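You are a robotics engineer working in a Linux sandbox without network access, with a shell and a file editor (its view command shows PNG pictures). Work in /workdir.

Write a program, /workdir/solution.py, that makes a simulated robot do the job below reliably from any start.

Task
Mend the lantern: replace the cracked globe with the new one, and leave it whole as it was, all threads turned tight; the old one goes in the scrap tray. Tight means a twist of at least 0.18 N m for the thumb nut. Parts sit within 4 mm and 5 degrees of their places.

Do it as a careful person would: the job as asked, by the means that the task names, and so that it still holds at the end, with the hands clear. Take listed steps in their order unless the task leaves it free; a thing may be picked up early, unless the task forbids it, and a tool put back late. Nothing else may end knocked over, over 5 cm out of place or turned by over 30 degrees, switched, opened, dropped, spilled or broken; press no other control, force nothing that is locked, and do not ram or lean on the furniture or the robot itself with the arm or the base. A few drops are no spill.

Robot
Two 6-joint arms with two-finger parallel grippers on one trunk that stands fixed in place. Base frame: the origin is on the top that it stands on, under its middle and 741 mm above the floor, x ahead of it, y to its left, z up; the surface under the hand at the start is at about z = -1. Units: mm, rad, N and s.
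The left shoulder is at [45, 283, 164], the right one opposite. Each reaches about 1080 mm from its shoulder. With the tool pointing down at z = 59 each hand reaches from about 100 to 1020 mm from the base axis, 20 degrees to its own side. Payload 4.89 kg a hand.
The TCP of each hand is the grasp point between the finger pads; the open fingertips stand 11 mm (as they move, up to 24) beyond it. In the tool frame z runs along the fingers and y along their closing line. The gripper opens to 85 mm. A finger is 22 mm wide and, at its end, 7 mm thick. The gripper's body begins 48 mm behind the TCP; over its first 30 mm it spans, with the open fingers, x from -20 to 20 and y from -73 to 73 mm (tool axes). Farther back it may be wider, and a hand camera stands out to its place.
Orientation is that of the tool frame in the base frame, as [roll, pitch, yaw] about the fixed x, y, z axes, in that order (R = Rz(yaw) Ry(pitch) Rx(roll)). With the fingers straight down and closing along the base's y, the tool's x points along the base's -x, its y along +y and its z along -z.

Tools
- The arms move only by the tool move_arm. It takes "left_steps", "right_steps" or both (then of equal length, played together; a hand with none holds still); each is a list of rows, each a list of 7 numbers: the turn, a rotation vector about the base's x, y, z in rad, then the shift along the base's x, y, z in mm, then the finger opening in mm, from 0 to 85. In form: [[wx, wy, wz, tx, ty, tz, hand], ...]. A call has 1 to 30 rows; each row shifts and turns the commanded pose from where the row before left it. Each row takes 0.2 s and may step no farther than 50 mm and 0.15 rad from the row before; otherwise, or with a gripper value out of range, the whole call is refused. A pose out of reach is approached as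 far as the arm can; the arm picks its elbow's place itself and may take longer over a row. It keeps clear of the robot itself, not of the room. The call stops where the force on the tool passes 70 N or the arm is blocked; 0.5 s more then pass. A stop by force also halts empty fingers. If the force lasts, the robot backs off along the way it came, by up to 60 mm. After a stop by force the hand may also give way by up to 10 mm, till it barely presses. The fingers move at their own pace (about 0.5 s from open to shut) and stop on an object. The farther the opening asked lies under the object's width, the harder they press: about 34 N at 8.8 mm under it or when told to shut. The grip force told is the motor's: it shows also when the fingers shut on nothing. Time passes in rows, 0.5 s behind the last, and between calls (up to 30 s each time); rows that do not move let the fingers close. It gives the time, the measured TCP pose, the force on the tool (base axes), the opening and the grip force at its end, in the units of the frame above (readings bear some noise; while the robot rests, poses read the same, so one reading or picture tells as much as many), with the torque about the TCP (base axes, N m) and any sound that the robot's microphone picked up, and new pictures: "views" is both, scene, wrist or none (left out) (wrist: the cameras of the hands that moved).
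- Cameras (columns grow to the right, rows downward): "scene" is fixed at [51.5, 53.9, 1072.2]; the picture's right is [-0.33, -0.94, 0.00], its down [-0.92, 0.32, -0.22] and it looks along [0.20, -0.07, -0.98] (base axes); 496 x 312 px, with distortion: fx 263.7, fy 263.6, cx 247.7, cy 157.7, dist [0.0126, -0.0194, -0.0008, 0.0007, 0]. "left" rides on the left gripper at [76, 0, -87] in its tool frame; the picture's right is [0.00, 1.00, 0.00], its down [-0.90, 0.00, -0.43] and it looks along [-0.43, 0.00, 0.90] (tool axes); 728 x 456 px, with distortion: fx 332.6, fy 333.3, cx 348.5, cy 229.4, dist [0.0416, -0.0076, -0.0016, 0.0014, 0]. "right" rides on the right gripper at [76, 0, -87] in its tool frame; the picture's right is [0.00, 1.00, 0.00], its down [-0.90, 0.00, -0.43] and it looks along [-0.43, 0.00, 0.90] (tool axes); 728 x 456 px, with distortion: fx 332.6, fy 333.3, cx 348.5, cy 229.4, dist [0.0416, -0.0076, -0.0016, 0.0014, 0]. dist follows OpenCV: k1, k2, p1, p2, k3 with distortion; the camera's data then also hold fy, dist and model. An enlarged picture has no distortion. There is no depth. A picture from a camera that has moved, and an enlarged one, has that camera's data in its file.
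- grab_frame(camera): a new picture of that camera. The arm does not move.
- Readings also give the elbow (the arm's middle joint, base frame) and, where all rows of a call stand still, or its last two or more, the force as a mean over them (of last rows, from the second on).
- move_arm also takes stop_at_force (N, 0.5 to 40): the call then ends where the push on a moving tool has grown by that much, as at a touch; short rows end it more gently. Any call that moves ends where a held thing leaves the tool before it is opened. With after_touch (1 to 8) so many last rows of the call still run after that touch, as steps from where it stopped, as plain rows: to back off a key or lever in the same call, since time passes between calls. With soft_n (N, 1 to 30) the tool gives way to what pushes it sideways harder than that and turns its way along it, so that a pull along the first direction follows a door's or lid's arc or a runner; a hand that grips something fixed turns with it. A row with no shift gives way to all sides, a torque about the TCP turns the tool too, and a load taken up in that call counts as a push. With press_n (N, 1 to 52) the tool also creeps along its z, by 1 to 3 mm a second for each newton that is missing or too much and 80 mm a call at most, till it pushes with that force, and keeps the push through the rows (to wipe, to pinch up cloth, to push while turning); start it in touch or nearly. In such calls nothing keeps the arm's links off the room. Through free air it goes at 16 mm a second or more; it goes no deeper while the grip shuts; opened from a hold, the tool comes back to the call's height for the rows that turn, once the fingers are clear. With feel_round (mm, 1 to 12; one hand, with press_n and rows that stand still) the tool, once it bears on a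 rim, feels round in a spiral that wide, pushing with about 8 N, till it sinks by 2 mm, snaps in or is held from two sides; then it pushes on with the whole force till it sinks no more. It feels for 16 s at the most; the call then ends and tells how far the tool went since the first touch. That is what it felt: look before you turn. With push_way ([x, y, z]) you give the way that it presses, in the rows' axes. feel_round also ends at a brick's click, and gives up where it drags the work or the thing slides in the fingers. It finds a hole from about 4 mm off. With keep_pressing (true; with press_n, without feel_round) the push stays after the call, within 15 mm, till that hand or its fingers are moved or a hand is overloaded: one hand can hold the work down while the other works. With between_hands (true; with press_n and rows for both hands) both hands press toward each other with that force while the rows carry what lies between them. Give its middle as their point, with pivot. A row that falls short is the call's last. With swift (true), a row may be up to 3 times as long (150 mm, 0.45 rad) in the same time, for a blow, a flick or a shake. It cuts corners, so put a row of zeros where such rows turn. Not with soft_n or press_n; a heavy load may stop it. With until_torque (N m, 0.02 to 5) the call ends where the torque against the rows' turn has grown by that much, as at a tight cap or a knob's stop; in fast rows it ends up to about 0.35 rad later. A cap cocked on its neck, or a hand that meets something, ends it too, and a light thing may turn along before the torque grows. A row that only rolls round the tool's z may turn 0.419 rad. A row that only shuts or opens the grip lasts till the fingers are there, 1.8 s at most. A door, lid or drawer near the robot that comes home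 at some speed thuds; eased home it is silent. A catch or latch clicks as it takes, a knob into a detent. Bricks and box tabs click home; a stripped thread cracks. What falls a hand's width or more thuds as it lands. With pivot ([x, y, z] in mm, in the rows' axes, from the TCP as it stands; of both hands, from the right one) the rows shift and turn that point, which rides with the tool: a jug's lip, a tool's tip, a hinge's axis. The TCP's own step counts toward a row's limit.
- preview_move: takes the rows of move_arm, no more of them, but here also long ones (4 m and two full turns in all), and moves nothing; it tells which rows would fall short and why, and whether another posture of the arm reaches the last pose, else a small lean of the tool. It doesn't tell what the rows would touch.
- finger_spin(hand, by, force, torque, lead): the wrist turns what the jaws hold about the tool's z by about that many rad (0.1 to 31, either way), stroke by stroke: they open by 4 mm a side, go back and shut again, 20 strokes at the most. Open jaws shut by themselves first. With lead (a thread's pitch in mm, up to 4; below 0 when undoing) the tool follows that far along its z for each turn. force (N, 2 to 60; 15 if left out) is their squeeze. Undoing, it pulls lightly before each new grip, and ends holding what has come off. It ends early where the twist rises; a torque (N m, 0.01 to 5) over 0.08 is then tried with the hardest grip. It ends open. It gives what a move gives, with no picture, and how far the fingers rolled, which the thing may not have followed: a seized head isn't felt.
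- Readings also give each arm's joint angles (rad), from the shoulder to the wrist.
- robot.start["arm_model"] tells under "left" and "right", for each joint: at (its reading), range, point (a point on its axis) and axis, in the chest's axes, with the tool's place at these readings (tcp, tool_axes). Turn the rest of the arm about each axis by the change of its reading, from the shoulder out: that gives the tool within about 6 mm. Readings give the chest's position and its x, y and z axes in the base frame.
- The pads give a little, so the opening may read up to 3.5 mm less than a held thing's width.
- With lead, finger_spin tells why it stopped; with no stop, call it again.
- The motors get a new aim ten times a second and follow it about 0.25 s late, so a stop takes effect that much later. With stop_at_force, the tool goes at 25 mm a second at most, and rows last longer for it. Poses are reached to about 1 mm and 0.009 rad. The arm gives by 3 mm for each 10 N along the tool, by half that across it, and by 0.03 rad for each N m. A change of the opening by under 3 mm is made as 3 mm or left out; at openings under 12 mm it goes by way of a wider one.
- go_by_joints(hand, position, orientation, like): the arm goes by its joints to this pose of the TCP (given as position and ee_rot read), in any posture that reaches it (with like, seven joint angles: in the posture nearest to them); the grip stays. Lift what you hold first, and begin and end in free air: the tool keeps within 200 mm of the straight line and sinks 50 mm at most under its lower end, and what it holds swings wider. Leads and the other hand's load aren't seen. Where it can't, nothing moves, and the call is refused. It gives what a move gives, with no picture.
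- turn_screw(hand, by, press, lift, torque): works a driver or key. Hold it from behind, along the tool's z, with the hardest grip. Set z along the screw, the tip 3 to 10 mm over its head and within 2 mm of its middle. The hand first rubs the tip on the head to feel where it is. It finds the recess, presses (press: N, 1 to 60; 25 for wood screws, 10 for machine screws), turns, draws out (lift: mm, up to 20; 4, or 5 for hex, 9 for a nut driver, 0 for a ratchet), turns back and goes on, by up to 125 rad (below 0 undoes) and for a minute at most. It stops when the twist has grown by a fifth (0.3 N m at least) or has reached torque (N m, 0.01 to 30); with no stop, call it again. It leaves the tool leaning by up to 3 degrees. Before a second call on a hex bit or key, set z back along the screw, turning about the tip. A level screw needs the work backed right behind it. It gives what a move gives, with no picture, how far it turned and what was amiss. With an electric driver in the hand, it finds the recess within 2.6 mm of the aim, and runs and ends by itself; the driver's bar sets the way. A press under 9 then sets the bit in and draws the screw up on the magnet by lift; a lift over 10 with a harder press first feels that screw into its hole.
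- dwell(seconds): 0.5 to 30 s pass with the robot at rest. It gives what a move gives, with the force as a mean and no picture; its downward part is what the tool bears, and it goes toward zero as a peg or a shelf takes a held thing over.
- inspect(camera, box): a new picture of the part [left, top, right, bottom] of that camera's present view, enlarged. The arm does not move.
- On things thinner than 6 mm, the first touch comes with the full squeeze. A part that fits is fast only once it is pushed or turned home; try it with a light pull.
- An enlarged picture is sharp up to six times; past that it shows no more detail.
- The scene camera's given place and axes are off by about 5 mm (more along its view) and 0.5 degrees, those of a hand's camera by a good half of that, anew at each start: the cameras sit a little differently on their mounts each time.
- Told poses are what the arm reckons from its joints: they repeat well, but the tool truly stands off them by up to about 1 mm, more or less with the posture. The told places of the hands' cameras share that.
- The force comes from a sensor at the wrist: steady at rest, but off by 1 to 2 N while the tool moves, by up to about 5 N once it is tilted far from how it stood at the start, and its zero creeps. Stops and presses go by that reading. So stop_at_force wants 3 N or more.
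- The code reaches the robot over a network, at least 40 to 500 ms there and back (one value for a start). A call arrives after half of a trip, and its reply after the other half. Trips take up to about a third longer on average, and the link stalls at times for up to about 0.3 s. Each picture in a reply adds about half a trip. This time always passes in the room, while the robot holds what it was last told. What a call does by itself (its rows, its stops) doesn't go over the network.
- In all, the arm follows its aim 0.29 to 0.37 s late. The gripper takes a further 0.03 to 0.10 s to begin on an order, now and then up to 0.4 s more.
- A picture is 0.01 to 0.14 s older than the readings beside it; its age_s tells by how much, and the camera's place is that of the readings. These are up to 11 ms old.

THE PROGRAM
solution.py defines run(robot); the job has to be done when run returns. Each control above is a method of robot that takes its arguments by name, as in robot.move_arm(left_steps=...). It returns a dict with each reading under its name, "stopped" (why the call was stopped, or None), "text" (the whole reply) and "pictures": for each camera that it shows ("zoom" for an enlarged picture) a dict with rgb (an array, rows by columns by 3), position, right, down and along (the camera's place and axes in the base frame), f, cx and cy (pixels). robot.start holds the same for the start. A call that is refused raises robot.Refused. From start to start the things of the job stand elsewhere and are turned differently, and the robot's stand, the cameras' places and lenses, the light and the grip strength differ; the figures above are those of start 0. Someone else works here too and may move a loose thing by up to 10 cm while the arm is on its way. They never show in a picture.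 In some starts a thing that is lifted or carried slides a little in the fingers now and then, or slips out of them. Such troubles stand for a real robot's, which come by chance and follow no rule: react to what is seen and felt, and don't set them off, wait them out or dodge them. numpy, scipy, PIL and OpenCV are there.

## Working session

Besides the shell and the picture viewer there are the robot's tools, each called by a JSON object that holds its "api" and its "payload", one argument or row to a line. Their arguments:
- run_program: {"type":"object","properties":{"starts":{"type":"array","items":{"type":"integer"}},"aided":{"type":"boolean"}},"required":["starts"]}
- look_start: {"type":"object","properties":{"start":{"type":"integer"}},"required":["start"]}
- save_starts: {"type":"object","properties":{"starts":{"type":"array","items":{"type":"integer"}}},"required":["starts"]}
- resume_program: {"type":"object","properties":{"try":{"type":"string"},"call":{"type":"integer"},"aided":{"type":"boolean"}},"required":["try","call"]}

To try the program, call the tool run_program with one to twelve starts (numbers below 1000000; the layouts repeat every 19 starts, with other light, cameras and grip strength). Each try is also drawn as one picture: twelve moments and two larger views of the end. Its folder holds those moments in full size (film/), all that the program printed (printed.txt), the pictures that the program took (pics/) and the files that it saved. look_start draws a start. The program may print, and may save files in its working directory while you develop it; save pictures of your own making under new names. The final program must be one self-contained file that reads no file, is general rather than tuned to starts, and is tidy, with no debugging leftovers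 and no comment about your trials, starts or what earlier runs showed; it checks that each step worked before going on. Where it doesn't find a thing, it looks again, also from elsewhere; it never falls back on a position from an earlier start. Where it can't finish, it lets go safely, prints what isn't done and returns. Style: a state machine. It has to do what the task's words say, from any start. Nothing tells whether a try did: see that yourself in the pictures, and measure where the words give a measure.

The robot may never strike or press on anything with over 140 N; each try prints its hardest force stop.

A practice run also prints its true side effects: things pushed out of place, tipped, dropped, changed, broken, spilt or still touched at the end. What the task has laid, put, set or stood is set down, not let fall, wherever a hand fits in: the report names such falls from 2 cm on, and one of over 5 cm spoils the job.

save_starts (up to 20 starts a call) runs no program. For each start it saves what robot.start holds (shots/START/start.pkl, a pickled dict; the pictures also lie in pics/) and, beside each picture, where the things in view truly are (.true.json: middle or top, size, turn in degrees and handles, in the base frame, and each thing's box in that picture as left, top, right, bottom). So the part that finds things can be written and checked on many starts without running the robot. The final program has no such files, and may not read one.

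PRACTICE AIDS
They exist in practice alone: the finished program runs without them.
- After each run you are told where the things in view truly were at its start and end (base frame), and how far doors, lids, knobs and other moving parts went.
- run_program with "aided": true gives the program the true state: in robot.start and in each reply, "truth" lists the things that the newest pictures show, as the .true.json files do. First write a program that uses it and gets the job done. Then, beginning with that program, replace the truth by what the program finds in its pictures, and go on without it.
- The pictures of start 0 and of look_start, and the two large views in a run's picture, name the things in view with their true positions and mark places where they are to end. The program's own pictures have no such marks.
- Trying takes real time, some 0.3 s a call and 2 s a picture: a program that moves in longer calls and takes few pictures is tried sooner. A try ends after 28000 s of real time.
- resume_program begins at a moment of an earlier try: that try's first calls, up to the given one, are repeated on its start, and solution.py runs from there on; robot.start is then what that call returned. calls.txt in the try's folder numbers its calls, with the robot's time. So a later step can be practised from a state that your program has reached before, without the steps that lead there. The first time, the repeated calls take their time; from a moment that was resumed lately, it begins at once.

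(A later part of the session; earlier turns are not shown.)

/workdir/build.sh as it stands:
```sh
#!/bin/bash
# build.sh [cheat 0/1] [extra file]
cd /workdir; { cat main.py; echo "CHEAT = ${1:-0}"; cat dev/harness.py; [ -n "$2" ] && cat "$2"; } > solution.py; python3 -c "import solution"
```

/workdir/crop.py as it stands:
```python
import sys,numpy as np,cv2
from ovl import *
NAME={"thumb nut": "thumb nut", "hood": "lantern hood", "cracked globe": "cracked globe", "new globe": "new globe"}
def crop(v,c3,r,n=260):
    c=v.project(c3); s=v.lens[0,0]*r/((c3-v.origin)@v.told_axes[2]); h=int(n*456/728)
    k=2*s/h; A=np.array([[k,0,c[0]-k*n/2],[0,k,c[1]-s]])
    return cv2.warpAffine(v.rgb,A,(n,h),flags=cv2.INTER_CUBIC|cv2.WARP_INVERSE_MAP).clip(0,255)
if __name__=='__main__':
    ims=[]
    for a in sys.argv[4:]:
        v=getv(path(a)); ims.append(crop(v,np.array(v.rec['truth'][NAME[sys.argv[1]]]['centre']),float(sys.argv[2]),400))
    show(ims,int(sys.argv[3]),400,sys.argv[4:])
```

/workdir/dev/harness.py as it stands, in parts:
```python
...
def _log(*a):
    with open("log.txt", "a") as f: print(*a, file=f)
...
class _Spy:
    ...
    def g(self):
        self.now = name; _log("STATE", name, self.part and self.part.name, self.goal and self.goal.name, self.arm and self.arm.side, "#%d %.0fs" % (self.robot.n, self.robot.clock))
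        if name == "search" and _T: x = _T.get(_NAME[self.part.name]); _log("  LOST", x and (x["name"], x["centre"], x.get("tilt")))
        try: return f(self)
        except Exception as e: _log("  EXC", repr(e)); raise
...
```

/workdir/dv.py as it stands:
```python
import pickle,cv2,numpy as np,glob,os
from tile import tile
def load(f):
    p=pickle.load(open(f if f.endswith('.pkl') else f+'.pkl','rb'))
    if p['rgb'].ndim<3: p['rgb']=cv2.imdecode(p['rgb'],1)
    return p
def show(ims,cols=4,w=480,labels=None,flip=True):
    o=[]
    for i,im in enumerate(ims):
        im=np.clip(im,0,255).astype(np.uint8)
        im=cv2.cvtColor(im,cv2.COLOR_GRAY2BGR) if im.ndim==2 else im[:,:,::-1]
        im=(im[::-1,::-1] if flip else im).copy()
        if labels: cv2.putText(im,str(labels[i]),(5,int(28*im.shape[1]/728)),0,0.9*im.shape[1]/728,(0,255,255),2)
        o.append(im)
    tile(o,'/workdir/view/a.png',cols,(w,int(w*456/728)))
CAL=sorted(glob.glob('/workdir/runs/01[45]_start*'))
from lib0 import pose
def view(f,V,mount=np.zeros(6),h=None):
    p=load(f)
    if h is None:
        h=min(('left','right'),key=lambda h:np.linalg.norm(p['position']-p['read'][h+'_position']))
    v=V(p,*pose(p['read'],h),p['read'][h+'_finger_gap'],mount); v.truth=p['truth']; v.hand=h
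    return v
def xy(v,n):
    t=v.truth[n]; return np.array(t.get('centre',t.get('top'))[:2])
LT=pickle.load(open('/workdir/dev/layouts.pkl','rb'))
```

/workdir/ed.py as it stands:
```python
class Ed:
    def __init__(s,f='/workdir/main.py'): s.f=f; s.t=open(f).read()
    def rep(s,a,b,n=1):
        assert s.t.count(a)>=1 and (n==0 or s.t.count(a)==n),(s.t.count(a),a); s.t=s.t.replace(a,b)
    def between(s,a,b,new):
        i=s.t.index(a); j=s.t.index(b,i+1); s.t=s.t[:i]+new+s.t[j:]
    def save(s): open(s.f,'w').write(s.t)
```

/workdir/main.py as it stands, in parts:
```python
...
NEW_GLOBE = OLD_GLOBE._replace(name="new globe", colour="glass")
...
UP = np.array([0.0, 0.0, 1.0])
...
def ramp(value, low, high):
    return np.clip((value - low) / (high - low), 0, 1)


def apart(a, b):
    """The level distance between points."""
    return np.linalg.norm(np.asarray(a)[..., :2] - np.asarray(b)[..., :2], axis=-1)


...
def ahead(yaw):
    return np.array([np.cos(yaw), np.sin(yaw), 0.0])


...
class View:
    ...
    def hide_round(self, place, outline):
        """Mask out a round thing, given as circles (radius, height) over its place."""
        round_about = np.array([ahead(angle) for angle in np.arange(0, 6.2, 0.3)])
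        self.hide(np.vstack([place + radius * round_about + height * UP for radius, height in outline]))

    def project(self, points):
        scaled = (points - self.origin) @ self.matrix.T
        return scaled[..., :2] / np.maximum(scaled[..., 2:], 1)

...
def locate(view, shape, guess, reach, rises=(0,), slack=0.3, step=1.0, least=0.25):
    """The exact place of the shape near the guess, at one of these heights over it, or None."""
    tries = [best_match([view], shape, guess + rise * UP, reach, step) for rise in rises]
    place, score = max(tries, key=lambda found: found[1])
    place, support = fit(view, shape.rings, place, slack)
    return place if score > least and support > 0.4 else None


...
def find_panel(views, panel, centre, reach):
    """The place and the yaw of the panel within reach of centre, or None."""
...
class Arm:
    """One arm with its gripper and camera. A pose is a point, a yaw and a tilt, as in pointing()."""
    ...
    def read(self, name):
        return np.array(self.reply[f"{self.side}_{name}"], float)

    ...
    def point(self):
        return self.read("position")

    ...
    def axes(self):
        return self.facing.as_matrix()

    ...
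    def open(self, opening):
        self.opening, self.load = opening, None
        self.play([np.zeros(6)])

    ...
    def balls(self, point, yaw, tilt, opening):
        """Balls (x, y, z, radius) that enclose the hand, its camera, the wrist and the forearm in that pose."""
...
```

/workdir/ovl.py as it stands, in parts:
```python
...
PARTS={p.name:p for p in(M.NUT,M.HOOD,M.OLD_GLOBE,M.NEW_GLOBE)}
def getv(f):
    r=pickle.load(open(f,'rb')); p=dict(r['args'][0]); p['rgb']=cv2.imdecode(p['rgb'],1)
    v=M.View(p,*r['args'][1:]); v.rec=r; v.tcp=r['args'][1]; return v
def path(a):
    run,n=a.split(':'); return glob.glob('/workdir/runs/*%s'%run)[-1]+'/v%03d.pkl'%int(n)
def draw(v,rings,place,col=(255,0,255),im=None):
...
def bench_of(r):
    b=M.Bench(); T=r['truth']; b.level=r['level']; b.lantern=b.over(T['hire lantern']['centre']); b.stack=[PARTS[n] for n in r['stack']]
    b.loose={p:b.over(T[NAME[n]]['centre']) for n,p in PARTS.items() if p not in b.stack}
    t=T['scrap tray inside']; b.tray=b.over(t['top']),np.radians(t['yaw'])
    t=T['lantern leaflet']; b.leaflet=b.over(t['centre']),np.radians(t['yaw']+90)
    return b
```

View /workdir/view/a.png

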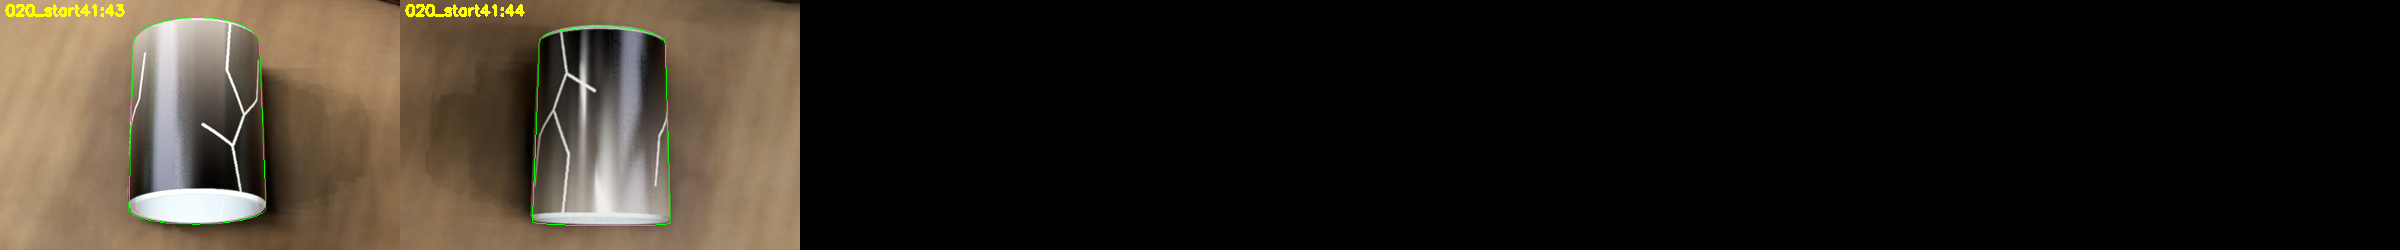

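```bash
cd /workdir && cat t3.py; grep -n "v15[4-9] \|v193" runs/020_start7/log.txt | cut -c1-160; python3 ovl.py 3 600 020_start7:156 020_start7:158 020_start7:193
```

```text
import glob,re,numpy as np,sys
from ovl import *
def ratio(view, place):
    toward = np.arctan2(*(view.origin - place)[1::-1])
    arc = np.array([M.ahead(toward + turn) for turn in np.linspace(-0.7, 0.7, 15)])
    wall, rim = (np.median(view.rgb[(*view.project(place + radius * arc + height * M.UP).round().astype(int).T[::-1], 2)]) for radius, height in ((28.5, 50), (26.7, 75)))
    return wall/rim
for pat in ('let_go cracked globe','approach [a-z]* globe','grasp [a-z]* globe','inspect lantern','search [a-z ]*'):
    out=[]
    for d in sorted(glob.glob('runs/%s*'%sys.argv[1])):
        for m in re.finditer(r'LOC v(\d+) '+pat,open(d+'/log.txt').read()):
            v=getv(d+'/v%s.pkl'%m.group(1)); T=v.rec['truth']; g=v.rec['calls'][0][1]
            for n in ('cracked globe','new globe'):
                p=np.array(T[n]['centre'])-37.5*M.UP
                if M.apart(p,g)<10 and (p[2]<20 or 'grasp' in pat): out.append('%s%.2f'%(n[0],ratio(v,p)))
    print(pat,*sorted(out))
590:  LOC v154 grasp cracked globe score 0.56 support 0.94  [202.4  98.5  71.8] err [0.4 0.5 0.3]
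673:  LOC v156 let_go cracked globe score 0.68 support 1.00  [218.5 262.3  -4. ] err [ 16.5 164.3 -75.5]
676:  LOC v157 approach cracked globe score 0.68 support 1.00  [218.6 262.3  -4.1] err [ 16.6 164.3 -75.6]
689:  LOC v158 approach cracked globe score 0.66 support 1.00  [218.3 262.7  -4. ] err [ 16.3 164.7 -75.5]
705:  LOC v159 set_down new globe score 0.13 support 0.36 NONE [189.3 -60.   -6.3] err [-15.7 128.    2.2]
1325:  LOC v193 search cracked globe score 0.71 support 0.99  [213.9 266.9  -4.1] err [ 11.9 168.9 -75.6]
020_start7:156 cracked globe [218.54463093 262.30887866  -4.04637054] [202.   98.   71.5]
020_start7:158 cracked globe [218.26674813 262.72894518  -3.97948419] [202.   98.   71.5]
020_start7:193 cracked globe [213.92450479 266.92000247  -4.07354744] [202.   98.   71.5]
```

View /workdir/view/a.png

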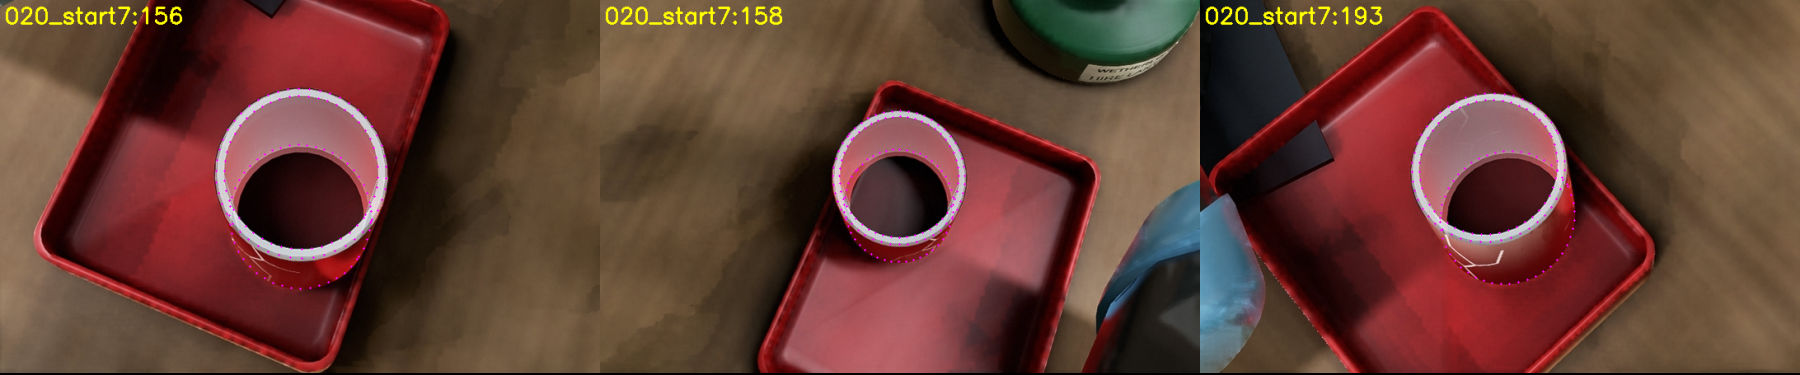

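```bash
cd /workdir && python3 - <<'EOF'
from ed import Ed
e=Ed()
e.rep("        return ramp(r, 4.9, 4.5)\n","        return np.maximum(ramp(r, 4.7, 4.3), ramp(np.abs(r - b), 0.3, 0.15))\n")
e.save()
EOF
cat > t3.py <<'EOF'
import glob,re,numpy as np,sys
from ovl import *
def ratio(view, place):
    toward = np.arctan2(*(view.origin - place)[1::-1])
    arc = np.array([M.ahead(toward + turn) for turn in np.linspace(-0.7, 0.7, 15)])
    pixels = view.project(place + np.array([28.5 * arc + 53 * M.UP, 28.5 * arc + 37 * M.UP, 28.5 * arc + 22 * M.UP, 26.7 * arc + 75 * M.UP]))
    *wall, rim = np.median(cv2.remap(view.rgb[..., 2], pixels.astype(np.float32), None, cv2.INTER_LINEAR), axis=1)
    return np.array(wall)/rim
out=[]
for d in sorted(glob.glob('runs/%s*'%sys.argv[1])):
    for m in re.finditer(r'LOC v(\d+) grasp ([a-z]* globe)',open(d+'/log.txt').read()):
        v=getv(d+'/v%s.pkl'%m.group(1)); g=v.rec['calls'][0][1]; p=M.locate(v,M.NEW_GLOBE.shape,g,7)
        if p is not None: out.append('%s%s %.2f %.2f %.2f'%(v.rec['part'][0],'L' if g[2]>30 else 'T',*ratio(v,p)))
print(*sorted(out),sep=' | ')
EOF
python3 t3.py "01[678]"
cat > t9.py <<'EOF'
import glob,re,numpy as np,sys,time
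from ovl import *
np.set_printoptions(precision=0,suppress=True)
def err(r,T,name,key,off=0):
    if r is None: return None
    t=T.get(name)
    return t and ((r[0]-t[key])[:2], round(float((np.degrees(r[1])-t['yaw']-off+90)%180-90)))
for d in sorted(glob.glob('runs/%s*'%sys.argv[1])):
    vs=[getv(d+'/v%03d.pkl'%i) for i in (1,2,3)]; T=vs[-1].rec['truth']; c=np.array([300,0,-5.])
    o=[err(M.find_panel(vs,M.TRAY,c,450),T,'scrap tray inside','top'),err(M.find_panel(vs,M.LEAFLET,c,450),T,'lantern leaflet','centre',90)]
    n=0
    for f in sorted(glob.glob(d+'/v*.pkl'))[3:]:
        r=pickle.load(open(f,'rb')); t=np.r_[r['truth']['scrap tray inside']['top'][:2],r['level']]
        if r['args'][0]['f']<800 and M.apart(r['args'][1],t)<130 and n<3 and (r['state'] in('search','inspect') or r['state']=='carry' and r['part']=='cracked globe'):
            v=getv(f); n+=1
            if r['load']: p=PARTS[r['load'][0]]; v.hide_round(r['load'][1],[(p.radius+1,0),(p.width/2+1,p.height)])
            o+=[r['state'][0],err(M.find_panel([v],M.TRAY,t+[20,-30,0],130),r['truth'],'scrap tray inside','top')]
    print(d[5:],*[str(x).replace('array','') for x in o])
EOF
python3 t9.py 018; python3 t9.py 020_start7
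```

```text
cL 0.05 0.10 0.61 | cL 0.05 0.11 0.67 | cL 0.06 0.15 0.66 | cL 0.07 0.12 0.63 | cL 0.07 0.13 0.66 | cL 0.07 0.14 0.62 | cL 0.08 0.13 0.60 | cL 0.08 0.14 0.64 | cL 0.08 0.15 0.72 | cL 0.09 0.14 0.62 | cL 0.09 0.16 0.68 | cL 0.09 0.17 0.65 | cL 0.09 0.17 0.72 | cL 0.09 0.19 0.80 | cL 0.10 0.13 0.70 | cL 0.10 0.14 0.67 | cL 0.10 0.19 0.77 | cL 0.11 0.14 0.59 | cL 0.11 0.17 0.70 | cL 0.11 0.23 0.74 | cL 0.12 0.19 0.69 | cL 0.13 0.19 0.73 | cL 0.15 0.25 0.81 | cL 0.15 0.26 0.76 | cL 0.16 0.29 0.79 | cL 0.24 0.44 0.81 | cL 4.72 12.64 8.78 | cT 0.12 0.16 0.19 | cT 0.12 0.17 0.22 | cT 0.12 0.17 0.23 | cT 0.12 0.17 0.23 | cT 0.13 0.16 0.21 | cT 0.13 0.18 0.23 | cT 0.14 0.18 0.24 | cT 0.15 0.17 0.23 | cT 0.60 0.53 0.53 | cT 0.60 0.54 0.53 | cT 0.60 0.54 0.53 | cT 0.61 0.55 0.55 | cT 0.63 0.55 0.53 | nT 0.62 0.54 0.57 | nT 0.62 0.57 0.60 | nT 0.63 0.54 0.55 | nT 0.63 0.55 0.56 | nT 0.63 0.56 0.57 | nT 0.63 0.57 0.59 | nT 0.64 0.58 0.63 | nT 0.64 0.59 0.58 | nT 0.65 0.57 0.55 | nT 0.65 0.60 0.60 | nT 0.67 0.58 0.59 | nT 0.68 0.61 0.62 | nT 0.68 0.63 0.65 | nT 0.69 0.61 0.61 | nT 0.70 0.61 0.60 | nT 0.70 0.62 0.65 | nT 0.70 0.63 0.61 | nT 0.70 0.64 0.63 | nT 0.70 0.64 0.63 | nT 0.71 0.64 0.63 | nT 0.71 0.65 0.65 | nT 0.72 0.64 0.62 | nT 0.72 0.66 0.65
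018_start15 (([-4., -4.]), -89) (([-30., -15.]), 1) c (([0., 2.]), 89) i (([2., 0.]), -90)
018_start18 (([-1., -5.]), 89) (([-30.,  -8.]), -1) c (([0., 0.]), -88) s (([0., 0.]), -90) s (([0., 0.]), 89)
018_start38 (([ 2., -1.]), -90) (([-27.,   4.]), 0) c (([2., 0.]), -90) i (([2., 0.]), -89)
018_start39 (([1., 0.]), -89) (([-28.,  -3.]), 0) c (([2., 0.]), -89) s (([2., 0.]), -89) i (([2., 0.]), 90)
018_start40 (([0., 1.]), -89) (([-26.,  12.]), 0) c (([2., 0.]), -89) i (([2., 0.]), 89)
018_start41 (([-1., -1.]), 89) (([-26.,   8.]), 0) s (([0., 2.]), -89) c (([0., 0.]), -89) i (([0., 0.]), -89)
018_start42 (([1., 2.]), -89) (([-28.,   2.]), 1) s (([2., 0.]), 89) c (([2., 0.]), -89) i (([0., 0.]), -89)
018_start43 (([1., 3.]), -89) (([-28.,   4.]), 0) c (([0., 0.]), 90) i (([0., 0.]), -89)
018_start44 (([-1., -3.]), -89) (([-28.,   6.]), 1) c (([0., 2.]), 90) s (([0., 0.]), 90) s (([ 2., 20.]), 90)
018_start47 (([1., 0.]), -89) (([-28.,   6.]), 0) c (([2., 0.]), -89) i (([2., 0.]), 90)
018_start7 (([-4.,  1.]), 88) (([-28.,  -4.]), -1)
018_start9 (([-9., -4.]), -89) (([-36.,   4.]), 0) c (([0., 0.]), 90) i (([0., 0.]), 90)
020_start7 (([-4.,  1.]), 89) (([-28.,  -4.]), -1) c (([0., 0.]), -90) c (([0., 0.]), 89) c (([2., 2.]), -90)
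```

```bash
cd /workdir && python3 - <<'EOF'
from ed import Ed
e=Ed()
e.rep("28.5 * arc + 50 * UP","28.5 * arc + 38 * UP")
e.rep("wall < 0.42 * rim","wall < 0.33 * rim")
e.save()
import main as M, pickle, numpy as np, types
np.set_printoptions(precision=0,suppress=True)
st=pickle.load(open('shots/13/start.pkl','rb'))
for side in ('left','right'):
    a=M.Arm(types.SimpleNamespace(start=st),side)
    b=a.balls(a.point,a.yaw,0,85); print(side,a.sidestep); print(b[[12,13,15,-1]]); print(np.array(st['arm_model'][side]['point'])+st['chest position'], st[side+'_elbow'])
    print(a.balls(a.point,a.yaw,-0.9,85)[[12,13,15,-1]])
EOF
```

```text
left -134.12134000000003
[[465. 314. 701.  55.]
 [365. 307. 701.  60.]
 [356. 440. 701.  60.]
 [-16. 415. 582.  60.]]
[[ 60. 420. 164.]
 [ 70. 282. 164.]
 [ 70. 282. 164.]
 [-16. 408. 582.]
 [357. 434. 701.]
 [366. 307. 701.]
 [465. 314. 601.]] [-15.9, 407.9, 582.0]
[[655. 313. 610.  55.]
 [593. 310. 688.  60.]
 [586. 444. 688.  60.]
 [216. 427. 559.  60.]]
right 134.04209000000003
[[ 381.  -69.  680.   55.]
 [ 296. -121.  680.   60.]
 [ 365. -235.  680.   60.]
 [  39. -433.  588.   60.]]
[[  60. -420.  164.]
 [ -11. -302.  164.]
 [ -11. -302.  164.]
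 [  36. -427.  588.]
 [ 362. -230.  680.]
 [ 296. -121.  680.]
 [ 382.  -69.  580.]] [35.0, -426.9, 588.2]
[[ 571.  -69.  588.   55.]
 [ 511.  -93.  664.   60.]
 [ 561. -217.  664.   60.]
 [ 212. -359.  556.   60.]]
```

```bash
cd /workdir && cat > dev/drop.py <<'EOF'
# let parts fall on purpose, to exercise the recovery
_R = [None]; _PLAN = {}
def _hook(spy, name, k):
    j = _JOB[0]
    if _R[0] is None:
        _R[0] = rng = np.random.default_rng(int(spy.start["pictures"]["left"]["rgb"].sum()) + SEED)
        for p in DROP_PARTS: _PLAN[p] = (rng.choice(DROP_STATES), rng.choice(DROP_TILTS) * rng.choice([-1, 1]))
    if name != "move_arm" or not (j and j.arm and j.arm.load): return
    plan = _PLAN.get(j.arm.load.name)
    if not plan or j.arm.point[2] < 200 or j.arm.load in j.bench.stack: return
    state, tilt = plan
    over = apart(j.arm.point, j.bench.lantern)
    if not (state == "away" and over > 130 and j.now in ("carry", "set_down") or state == "over" and over < 70 and j.now in ("carry", "fit")): return
    del _PLAN[j.arm.load.name]
    tilt = tilt if state == "away" else tilt / 4
    axis = j.arm.axes[:, 1]; key = j.arm.side + "_steps"; n = 8
    rows = [[*(axis * tilt / n), 0, 0, 0, 0]] * n + [[0] * 6 + [85]] * 2 + [[*(-axis * tilt / n), 0, 0, 0, 85]] * n + [[0] * 7]
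    spy._r.move_arm(**{key: [list(map(float, r)) for r in rows]}); spy.n += 1
    _log("  INJECT", j.arm.load.name, state, tilt, j.arm.point); print("inject", j.arm.load.name, state, tilt)
EOF
cat > dev/d1.py <<'EOF'
SEED = 1; DROP_PARTS = ["thumb nut", "new globe", "cracked globe"]; DROP_STATES = ["away"]; DROP_TILTS = [0.6, 1.0]
EOF
cat dev/drop.py >> dev/d1.py; ./build.sh 0 dev/d1.py && echo ok; cat ex.sh
```

```text
ok
#!/bin/bash
# ex.sh run_start : context round exceptions
for s in "$@"; do echo "=== $s"; grep -E -B1 "EXC" runs/$s/log.txt | grep -v '^--' | cut -c1-130 | head -${N:-6}; grep -E "LOST|MOVED" runs/$s/log.txt | uniq | head -${N:-6}; done
```

```bash
cd /workdir && cp main.py solution.py && cp main.py main_v2.py && python3 -c "import solution" && echo ok
```

```text
ok
```

{"api": "run_program", "payload": {
  "starts": [64,50,51,52]
}}

```text
start 64: the program ran to its end; ended at 627 s after 546 calls; force stops 0; side effects: none; picture: runs/022_start64/film.png
truly, at the start (base frame, mm): hire lantern middle [203.0, 98.0, 99.0], turned -119.0 degrees; new globe middle [205.0, -189.0, 35.0], turned 165.0 degrees; lantern hood middle [203.0, 98.0, 169.0], turned -119.0 degrees; thumb nut middle [203.0, 98.0, 194.0], turned -119.0 degrees; scrap tray inside top [186.0, 275.0, 1.0], turned -76.0 degrees
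truly, at the end (base frame, mm): hire lantern middle [203.0, 99.0, 99.0], turned -122.0 degrees; new globe middle [202.0, 99.0, 115.0], turned 163.0 degrees; lantern hood middle [202.0, 98.0, 169.0], turned -126.0 degrees; thumb nut middle [203.0, 99.0, 194.0], turned 12.0 degrees; cracked globe middle [188.0, 274.0, 39.0], turned -61.0 degrees; scrap tray inside top [186.0, 273.0, 1.0], turned -76.0 degrees
Setback: the cracked globe slipped out of the fingers.
The thumb nut withstands 0.33 N m.
Done: the lantern has its new globe and the cracked one is in the scrap tray.

start 50: the program ran to its end; ended at 478 s after 305 calls; force stops 0; side effects: none; picture: runs/022_start50/film.png
truly, at the start (base frame, mm): hire lantern middle [330.0, -117.0, 95.0], turned -106.0 degrees; new globe middle [348.0, -302.0, 31.0], turned 84.0 degrees; lantern hood middle [330.0, -117.0, 165.0], turned -106.0 degrees; thumb nut middle [330.0, -117.0, 190.0], turned -106.0 degrees; cracked globe middle [330.0, -117.0, 111.0], turned -106.0 degrees; scrap tray inside top [310.0, 99.0, -3.0], turned -92.0 degrees; enamel mug middle [703.0, -636.0, 33.0], turned -86.0 degrees; lantern leaflet middle [636.0, -250.0, 126.0], turned -106.0 degrees
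truly, at the end (base frame, mm): hire lantern middle [329.0, -116.0, 95.0], turned -104.0 degrees; new globe middle [330.0, -117.0, 111.0], turned 84.0 degrees; lantern hood middle [328.0, -116.0, 165.0], turned -104.0 degrees; thumb nut middle [329.0, -116.0, 190.0], turned -39.0 degrees; cracked globe middle [310.0, 100.0, 35.0], turned -103.0 degrees; scrap tray inside top [310.0, 99.0, -3.0], turned -92.0 degrees
The thumb nut withstands 0.29 N m.
Done: the lantern has its new globe and the cracked one is in the scrap tray.

start 51: the program ran to its end; ended at 515 s after 311 calls; force stops 0; side effects: none; picture: runs/022_start51/film.png
truly, at the start (base frame, mm): hire lantern middle [294.0, 56.0, 99.0], turned -168.0 degrees; new globe middle [270.0, -110.0, 35.0], turned -31.0 degrees; lantern hood middle [294.0, 56.0, 170.0], turned -168.0 degrees; thumb nut middle [294.0, 56.0, 195.0], turned -168.0 degrees; scrap tray inside top [341.0, 252.0, 2.0], turned -99.0 degrees; lantern leaflet middle [637.0, -67.0, 130.0], turned -88.0 degrees; scrap tray middle [341.0, 252.0, 13.0], turned -99.0 degrees
truly, at the end (base frame, mm): hire lantern middle [293.0, 57.0, 99.0], turned -167.0 degrees; new globe middle [293.0, 57.0, 115.0], turned -31.0 degrees; lantern hood middle [294.0, 57.0, 170.0], turned -168.0 degrees; thumb nut middle [293.0, 57.0, 195.0], turned -126.0 degrees; cracked globe middle [341.0, 252.0, 39.0], turned -165.0 degrees; scrap tray inside top [341.0, 252.0, 2.0], turned -99.0 degrees
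The thumb nut withstands 0.33 N m.
Done: the lantern has its new globe and the cracked one is in the scrap tray.

start 52: the program ran to its end; ended at 496 s after 312 calls; force stops 0; side effects: none; picture: runs/022_start52/film.png
truly, at the start (base frame, mm): hire lantern middle [245.0, -16.0, 101.0], turned -136.0 degrees; new globe middle [193.0, -225.0, 37.0], turned -95.0 degrees; lantern hood middle [245.0, -16.0, 172.0], turned -136.0 degrees; thumb nut middle [245.0, -16.0, 197.0], turned -136.0 degrees; cracked globe middle [245.0, -16.0, 117.0], turned -136.0 degrees; scrap tray inside top [310.0, 155.0, 4.0], turned -104.0 degrees; lantern leaflet middle [475.0, -192.0, 132.0], turned -97.0 degrees; scrap tray middle [310.0, 155.0, 15.0], turned -104.0 degrees
truly, at the end (base frame, mm): hire lantern middle [245.0, -16.0, 101.0], turned -135.0 degrees; new globe middle [245.0, -16.0, 117.0], turned -96.0 degrees; lantern hood middle [245.0, -16.0, 171.0], turned -136.0 degrees; thumb nut middle [245.0, -16.0, 196.0], turned -70.0 degrees; cracked globe middle [309.0, 154.0, 41.0], turned -134.0 degrees; scrap tray inside top [310.0, 155.0, 4.0], turned -104.0 degrees
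The thumb nut withstands 0.30 N m.
Done: the lantern has its new globe and the cracked one is in the scrap tray.
```

```bash
cd /workdir && ./build.sh 0 dev/d1.py && echo ok
```

```text
ok
```

{"api": "run_program", "payload": {
  "starts": [0,1,2,3,4,5],
  "aided": true
}}

```text
start 0: the program ran to its end; ended at 808 s after 457 calls; force stops 0; side effects: none; picture: runs/023_start0/film.png
truly, at the start (base frame, mm): hire lantern middle [175.0, 16.0, 101.0], turned -162.0 degrees; new globe middle [149.0, -140.0, 37.0], turned -3.0 degrees; lantern hood middle [175.0, 16.0, 171.0], turned -162.0 degrees; thumb nut middle [175.0, 16.0, 196.0], turned -162.0 degrees; scrap tray inside top [302.0, 171.0, 3.0], turned -101.0 degrees; lantern leaflet middle [559.0, -100.0, 132.0], turned -106.0 degrees; scrap tray middle [302.0, 171.0, 14.0], turned -101.0 degrees
truly, at the end (base frame, mm): hire lantern middle [175.0, 15.0, 101.0], turned -158.0 degrees; new globe middle [174.0, 16.0, 117.0], turned 54.0 degrees; lantern hood middle [175.0, 15.0, 171.0], turned -161.0 degrees; thumb nut middle [175.0, 15.0, 196.0], turned -3.0 degrees; cracked globe middle [330.0, 196.0, 41.0], turned -78.0 degrees; scrap tray inside top [299.0, 160.0, 3.0], turned -103.0 degrees
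inject thumb nut away -1.0
Setback: the thumb nut slipped out of the fingers.
inject cracked globe away 1.0
inject new globe away -0.6
Setback: the new globe slipped out of the fingers.
Setback: the thumb nut is not between the fingers.
The thumb nut withstands 0.31 N m.
Done: the lantern has its new globe and the cracked one is in the scrap tray.

start 1: the program ran to its end; ended at 865 s after 515 calls; force stops 0; side effects: none; picture: runs/023_start1/film.png
truly, at the start (base frame, mm): hire lantern middle [394.0, -97.0, 93.0], turned -143.0 degrees; new globe middle [169.0, -38.0, 29.0], turned -151.0 degrees; lantern hood middle [394.0, -97.0, 164.0], turned -143.0 degrees; thumb nut middle [394.0, -97.0, 189.0], turned -143.0 degrees; cracked globe middle [394.0, -97.0, 109.0], turned -143.0 degrees; scrap tray inside top [319.0, 242.0, -4.0], turned -95.0 degrees; lantern leaflet middle [658.0, 25.0, 124.0], turned -84.0 degrees
truly, at the end (base frame, mm): hire lantern middle [395.0, -98.0, 93.0], turned -142.0 degrees; new globe middle [394.0, -97.0, 109.0], turned 137.0 degrees; lantern hood middle [395.0, -98.0, 164.0], turned -142.0 degrees; thumb nut middle [395.0, -98.0, 189.0], turned 24.0 degrees; cracked globe middle [320.0, 244.0, 33.0], turned -131.0 degrees; scrap tray inside top [319.0, 242.0, -4.0], turned -95.0 degrees
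inject thumb nut away 0.6
Setback: the thumb nut slipped out of the fingers.
inject cracked globe away -0.6
Setback: the cracked globe slipped out of the fingers.
inject new globe away 0.6
Setback: the new globe slipped out of the fingers.
The thumb nut withstands 0.29 N m.
Done: the lantern has its new globe and the cracked one is in the scrap tray.

start 2: the program ran to its end; ended at 812 s after 509 calls; force stops 0; side effects: none; picture: runs/023_start2/film.png
truly, at the start (base frame, mm): hire lantern middle [195.0, 64.0, 101.0], turned -129.0 degrees; new globe middle [96.0, -190.0, 37.0], turned -146.0 degrees; lantern hood middle [195.0, 64.0, 172.0], turned -129.0 degrees; thumb nut middle [195.0, 64.0, 197.0], turned -129.0 degrees; cracked globe middle [195.0, 64.0, 117.0], turned -129.0 degrees; scrap tray inside top [274.0, 269.0, 4.0], turned -98.0 degrees; lantern leaflet middle [482.0, 62.0, 132.0], turned -115.0 degrees
truly, at the end (base frame, mm): hire lantern middle [195.0, 64.0, 101.0], turned -129.0 degrees; new globe middle [195.0, 64.0, 117.0], turned 46.0 degrees; lantern hood middle [195.0, 64.0, 172.0], turned -129.0 degrees; thumb nut middle [195.0, 64.0, 197.0], turned 78.0 degrees; cracked globe middle [275.0, 268.0, 41.0], turned -125.0 degrees; scrap tray inside top [274.0, 269.0, 4.0], turned -98.0 degrees
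inject thumb nut away -0.6
Setback: the thumb nut slipped out of the fingers.
inject cracked globe away -1.0
Setback: the new globe slipped out of the fingers.
inject new globe away -0.6
Setback: the new globe slipped out of the fingers.
The thumb nut withstands 0.32 N m.
Done: the lantern has its new globe and the cracked one is in the scrap tray.

start 3: the program ran to its end; ended at 731 s after 528 calls; force stops 0; side effects: none; picture: runs/023_start3/film.png
truly, at the start (base frame, mm): hire lantern middle [165.0, -57.0, 93.0], turned -112.0 degrees; new globe middle [360.0, -10.0, 29.0], turned 65.0 degrees; lantern hood middle [165.0, -57.0, 163.0], turned -112.0 degrees; thumb nut middle [165.0, -57.0, 188.0], turned -112.0 degrees; cracked globe middle [165.0, -57.0, 109.0], turned -112.0 degrees; scrap tray inside top [313.0, 241.0, -5.0], turned -98.0 degrees; lantern leaflet middle [624.0, 72.0, 124.0], turned -109.0 degrees
truly, at the end (base frame, mm): hire lantern middle [165.0, -58.0, 93.0], turned -111.0 degrees; new globe middle [165.0, -58.0, 109.0], turned -106.0 degrees; lantern hood middle [164.0, -57.0, 163.0], turned -118.0 degrees; thumb nut middle [165.0, -58.0, 188.0], turned -42.0 degrees; cracked globe middle [292.0, 246.0, 33.0], turned 135.0 degrees; scrap tray inside top [291.0, 245.0, -5.0], turned -88.0 degrees
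inject thumb nut away -1.0
Setback: the thumb nut slipped out of the fingers.
inject cracked globe away -1.0
Setback: the cracked globe slipped out of the fingers.
Setback: the cracked globe slipped out of the fingers.
Setback: the cracked globe slipped out of the fingers.
inject new globe away -0.6
Setback: the new globe slipped out of the fingers.
The thumb nut withstands 0.28 N m.
Done: the lantern has its new globe and the cracked one is in the scrap tray.

start 4: the program ran to its end; ended at 942 s after 503 calls; force stops 0; side effects: none; picture: runs/023_start4/film.png
truly, at the start (base frame, mm): hire lantern middle [274.0, -41.0, 98.0], turned -142.0 degrees; new globe middle [220.0, -255.0, 34.0], turned 0.0 degrees; lantern hood middle [274.0, -41.0, 168.0], turned -142.0 degrees; thumb nut middle [274.0, -41.0, 193.0], turned -142.0 degrees; cracked globe middle [274.0, -41.0, 114.0], turned -142.0 degrees; scrap tray inside top [213.0, 146.0, 0.0], turned -82.0 degrees; lantern leaflet middle [584.0, -112.0, 129.0], turned -87.0 degrees
truly, at the end (base frame, mm): hire lantern middle [273.0, -41.0, 98.0], turned -142.0 degrees; new globe middle [273.0, -42.0, 114.0], turned -46.0 degrees; lantern hood middle [273.0, -42.0, 168.0], turned -142.0 degrees; thumb nut middle [273.0, -41.0, 193.0], turned -56.0 degrees; cracked globe middle [211.0, 148.0, 38.0], turned -113.0 degrees; scrap tray inside top [208.0, 150.0, 0.0], turned -82.0 degrees
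inject thumb nut away -0.6
Setback: the thumb nut slipped out of the fingers.
inject cracked globe away -0.6
Setback: the cracked globe slipped out of the fingers.
inject new globe away 0.6
Setback: the new globe slipped out of the fingers.
The thumb nut withstands 0.30 N m.
Done: the lantern has its new globe and the cracked one is in the scrap tray.

start 5: the program ran to its end; ended at 806 s after 460 calls; force stops 0; side effects: none; picture: runs/023_start5/film.png
truly, at the start (base frame, mm): hire lantern middle [203.0, -76.0, 95.0], turned -84.0 degrees; new globe middle [236.0, -282.0, 31.0], turned 155.0 degrees; lantern hood middle [203.0, -76.0, 165.0], turned -84.0 degrees; thumb nut middle [203.0, -76.0, 190.0], turned -84.0 degrees; scrap tray inside top [213.0, 207.0, -3.0], turned -86.0 degrees; enamel mug middle [677.0, -486.0, 33.0], turned -80.0 degrees; lantern leaflet middle [490.0, -136.0, 126.0], turned -95.0 degrees
truly, at the end (base frame, mm): hire lantern middle [202.0, -77.0, 95.0], turned -84.0 degrees; lantern hood middle [202.0, -77.0, 165.0], turned -87.0 degrees; thumb nut middle [202.0, -77.0, 190.0], turned -60.0 degrees; cracked globe middle [213.0, 209.0, 35.0], turned -168.0 degrees; scrap tray inside top [213.0, 207.0, -3.0], turned -86.0 degrees
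inject thumb nut away -1.0
Setback: the thumb nut slipped out of the fingers.
inject cracked globe away -0.6
Setback: the cracked globe slipped out of the fingers.
inject new globe away -0.6
Setback: the new globe slipped out of the fingers.
The thumb nut withstands 0.27 N m.
Done: the lantern has its new globe and the cracked one is in the scrap tray.
```

```bash
cd /workdir && cat > sm.sh <<'EOF'
#!/bin/bash
for s in "$@"; do echo "=== $s"; grep -E "INJECT|EXC|LOST|WRONG|turn_up|MOVED (scrap tray |hire|lantern leaflet|enamel)" runs/$s/log.txt | grep -v "tray inside" | uniq | cut -c1-${W:-130} | head -${N:-20}; grep "^END" runs/$s/log.txt | python3 -c "
import sys
for l in sys.stdin: print('END',[(a[:9],[int(v) for v in b],c) for a,b,c,d in eval(l[4:]) if b and a[:5] not in ('enam','scrap') and 'leaf' not in a and 'mug' not in a])"; done
EOF
chmod +x sm.sh; ./sm.sh 023_start{0,1,2,3,4,5}
```

```text
=== 023_start0
  INJECT thumb nut away -1.0 [303.9 -99.9 259.3]
  EXC Slipped('the thumb nut slipped out of the fingers')
  LOST ('thumb nut', [288.0, -99.0, 13.0], 90)
  INJECT cracked globe away 1.0 [352.4 204.5 310. ]
   MOVED scrap tray [302. 171.  14.] [299. 160.  14.] 0
  LOST ('cracked globe', [330.0, 196.0, 41.0], 0)
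  INJECT new globe away -0.6 [ 148.8 -139.4  310.7]
  EXC Slipped('the new globe slipped out of the fingers')
  LOST ('new globe', [266.0, -73.0, 27.0], 90)
STATE turn_up new globe TABLE right #250 421s
STATE turn_up thumb nut TABLE right #314 540s
  EXC Setback('the thumb nut is not between the fingers')
  LOST ('thumb nut', [235.0, -104.0, 7.0], 0)
END [('hire lant', [175, 15, 101], 0), ('new globe', [174, 16, 117], 0), ('lantern h', [175, 15, 171], 0), ('thumb nut', [175, 15, 196], 0), ('cracked g', [330, 196, 41], 0)]
=== 023_start1
  INJECT thumb nut away 0.6 [ 230.3 -160.6  251.6]
  EXC Slipped('the thumb nut slipped out of the fingers')
  LOST ('thumb nut', [231.0, -161.0, 231.0], 0)
  WRONG v040 thumb nut (array([ 571. , -226.4,   -7.5]), 3.141592653589793, 0.0) ([231.0, -161.0, 231.0], 0, -81.0)
  WRONG v043 hood (array([ 440.2, -280.2,   -7.6]), 0.0, 0.0) ([394.0, -98.0, 164.0], 0, -142.0)
  INJECT cracked globe away -0.6 [330.7 183.5 304.2]
  EXC Slipped('the cracked globe slipped out of the fingers')
  LOST ('cracked globe', [394.0, -98.0, 109.0], 0)
  WRONG v051 thumb nut (array([ 571.4, -226.7,   -7.5]), 3.141592653589793, 0.0) ([231.0, -161.0, 231.0], 0, -81.0)
  WRONG v052 hood (array([ 440. , -280.4,   -7.6]), 0.0, 0.0) ([394.0, -98.0, 164.0], 0, -142.0)
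  WRONG v055 cracked globe (array([499.5, 197.9,  -7.5]), 1.5707963267948966, np.float64(-1.5948106850532953)) ([394.0, -98.0, 109
  WRONG v056 cracked globe (array([498.8, 197.3,  -7.5]), 1.5707963267948966, np.float64(-1.622898907659101)) ([394.0, -98.0, 109.
  WRONG v057 cracked globe (array([289.3,  34. ,  -7.5]), 1.5707963267948966, np.float64(1.5186937459306922)) ([394.0, -98.0, 109.
  WRONG v058 cracked globe (array([289.3,  33.4,  -7.5]), 1.5707963267948966, np.float64(1.5186937459306922)) ([394.0, -98.0, 109.
STATE turn_up cracked globe TABLE right #234 377s
  WRONG v059 cracked globe (array([289.7,  35.8,  -7.5]), 0.0, 0.0) ([394.0, -98.0, 109.0], 0, -142.0)
  WRONG v060 cracked globe (array([289.6,  36.2,  -7.5]), 0.0, 0.0) ([394.0, -98.0, 109.0], 0, -142.0)
  WRONG v063 cracked globe (array([319.9, 243.8,  -3.5]), 0.0, 0.0) ([394.0, -98.0, 109.0], 0, -142.0)
  INJECT new globe away 0.6 [168.5 -38.6 303.1]
  EXC Slipped('the new globe slipped out of the fingers')
END [('hire lant', [395, -98, 93], 0), ('new globe', [394, -97, 109], 180), ('lantern h', [395, -98, 164], 0), ('thumb nut', [395, -98, 189], 0), ('cracked g', [320, 244, 33], 0)]
=== 023_start2
  INJECT thumb nut away -0.6 [ 199.4 -115.   259.9]
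  EXC Slipped('the thumb nut slipped out of the fingers')
  LOST ('thumb nut', [-28.0, -113.0, 8.0], 180)
  INJECT cracked globe away -1.0 [289.  211.3 312.2]
  EXC Slipped('the new globe slipped out of the fingers')
  LOST ('new globe', [40.0, -207.0, 28.0], 90)
STATE turn_up new globe TABLE right #231 348s
  INJECT new globe away -0.6 [  61.5 -200.3  311.5]
  EXC Slipped('the new globe slipped out of the fingers')
  LOST ('new globe', [126.0, -188.0, 28.0], 90)
STATE turn_up new globe TABLE right #305 466s
  WRONG v073 new globe (array([321.4, 111. ,   0.3]), 0.0, 0.0) ([321.0, 111.0, 37.0], 180, 47.0)
  WRONG v074 new globe (array([321.2, 111.3,   0.3]), 0.0, 0.0) ([321.0, 111.0, 37.0], 180, 47.0)
STATE turn_up thumb nut TABLE right #377 573s
STATE turn_up thumb nut TABLE right #396 610s
END [('hire lant', [195, 64, 101], 0), ('new globe', [195, 64, 117], 180), ('lantern h', [195, 64, 172], 0), ('thumb nut', [195, 64, 197], 0), ('cracked g', [275, 268, 41], 0)]
=== 023_start3
  INJECT thumb nut away -1.0 [ 321.  -145.3  251.6]
  EXC Slipped('the thumb nut slipped out of the fingers')
  LOST ('thumb nut', [289.0, -134.0, -1.0], 0)
  INJECT cracked globe away -1.0 [369.6 265.3 302.2]
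   MOVED scrap tray [313. 241.   6.] [291. 245.   6.] 0
  EXC Slipped('the cracked globe slipped out of the fingers')
  LOST ('cracked globe', [431.0, 307.0, 29.0], 0)
  EXC Slipped('the cracked globe slipped out of the fingers')
  LOST ('cracked globe', [411.0, 320.0, 29.0], 0)
  EXC Slipped('the cracked globe slipped out of the fingers')
  LOST ('cracked globe', [432.0, 391.0, 20.0], 90)
STATE turn_up cracked globe TABLE left #275 355s
  INJECT new globe away -0.6 [359.7 -10.1 303.6]
  EXC Slipped('the new globe slipped out of the fingers')
  LOST ('new globe', [415.0, 188.0, 20.0], 90)
STATE turn_up new globe TABLE left #371 494s
  WRONG v094 new globe (array([274.9,  64.5,  -8.6]), 0.0, 0.0) ([275.0, 64.0, 29.0], 180, -105.0)
  WRONG v095 new globe (array([274.8,  64.4,  -8.6]), 0.0, 0.0) ([275.0, 64.0, 29.0], 180, -105.0)
END [('hire lant', [165, -58, 93], 0), ('new globe', [165, -58, 109], 180), ('lantern h', [164, -57, 163], 0), ('thumb nut', [165, -58, 188], 0), ('cracked g', [292, 246, 33], 0)]
=== 023_start4
  INJECT thumb nut away -0.6 [ 364.4 -190.5  256.4]
  EXC Slipped('the thumb nut slipped out of the fingers')
  LOST ('thumb nut', [147.0, -80.0, 4.0], 180)
  INJECT cracked globe away -0.6 [228.2  87.8 307.1]
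   MOVED scrap tray [213. 146.  11.] [210. 150.  11.] 0
  EXC Slipped('the cracked globe slipped out of the fingers')
  LOST ('cracked globe', [356.0, -18.0, 25.0], 90)
STATE turn_up cracked globe TABLE right #228 420s
  WRONG v055 cracked globe (array([380.4, 138.8,  -3.4]), 0.0, 0.0) ([380.0, 139.0, 34.0], 180, -122.0)
  WRONG v056 cracked globe (array([380.5, 139.3,  -3.4]), 0.0, 0.0) ([380.0, 139.0, 34.0], 180, -122.0)
  WRONG v059 cracked globe (array([213. , 148.5,   0.6]), 0.0, 0.0) ([213.0, 149.0, 38.0], 180, -113.0)
  INJECT new globe away 0.6 [ 219.9 -255.7  308.9]
   MOVED lantern leaflet [ 584. -112.  129.] [ 587. -112.  129.] 0
  EXC Slipped('the new globe slipped out of the fingers')
  LOST ('new globe', [312.0, 169.0, 25.0], 90)
  WRONG v068 cracked globe (array([211.9, 148.1,   0.7]), 0.0, 0.0) ([212.0, 148.0, 38.0], 180, -113.0)
STATE turn_up new globe TABLE left #311 563s
STATE turn_up thumb nut TABLE left #377 685s
STATE turn_up thumb nut TABLE left #397 729s
  WRONG v103 cracked globe (array([211.7, 148. ,   0.7]), 0.0, 0.0) ([211.0, 148.0, 38.0], 180, -113.0)
END [('hire lant', [273, -41, 98], 0), ('new globe', [273, -42, 114], 0), ('lantern h', [273, -42, 168], 0), ('thumb nut', [273, -41, 193], 0), ('cracked g', [211, 148, 38], 180)]
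=== 023_start5
  INJECT thumb nut away -1.0 [319.8  49.6 253.3]
  EXC Slipped('the thumb nut slipped out of the fingers')
  LOST ('thumb nut', [290.0, 41.0, 1.0], 0)
  INJECT cracked globe away -0.6 [261.2 241.7 306.1]
  EXC Slipped('the cracked globe slipped out of the fingers')
  LOST ('cracked globe', [419.0, 360.0, 22.0], 90)
STATE turn_up cracked globe TABLE left #221 375s
  INJECT new globe away -0.6 [ 235.1 -282.1  305.6]
  EXC Slipped('the new globe slipped out of the fingers')
  LOST ('new globe', [301.0, -184.0, 22.0], 90)
STATE turn_up new globe TABLE left #306 516s
END [('hire lant', [202, -77, 95], 0), ('new globe', [202, -76, 111], 0), ('lantern h', [202, -77, 165], 0), ('thumb nut', [202, -77, 190], 0), ('cracked g', [213, 209, 35], 0)]
```

```bash
cd /workdir && grep -h "TOPPLED.*new globe reach 40" runs/023_start{0,2,3,5}/log.txt | cut -c1-100; python3 - <<'EOF'
import re
from crop import *
ims=[];lab=[]
for s in (0,2,3,5):
    L=open('/workdir/runs/023_start%d/log.txt'%s).read()
    for n in re.findall(r'TOPPLED v(\d+) new globe reach 40',L)[:2]+re.findall(r'LOC v(\d+) grasp new globe',L)[-1:]:
        v=getv(path('023_start%d:%s'%(s,n))); x=v.rec['truth']['new globe']; ims.append(crop(v,np.array(x['centre']),52,600)); lab.append('%d:%s t%d'%(s,n,x['tilt']))
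show(ims,4,560,lab)
EOF
```

```text
  TOPPLED v063 new globe reach 40 score 0.87 yaw -148 err [ 0.4 -0.5] tilt (90, 122.0)
  TOPPLED v055 new globe reach 40 score 0.84 yaw 16 err [0.3 0.6] tilt (90, -74.0)
  TOPPLED v070 new globe reach 40 score 0.84 yaw -168 err [0.3 1.4] tilt (90, -78.0)
  TOPPLED v072 new globe reach 40 score 0.85 yaw -99 err [0.4 0.3] tilt (90, -9.0)
  TOPPLED v093 new globe reach 40 score 0.87 yaw -132 err [0.8 0.2] tilt (90, -42.0)
  TOPPLED v070 new globe reach 40 score 0.87 yaw -122 err [-1.2 -1. ] tilt (90, 147.0)
```

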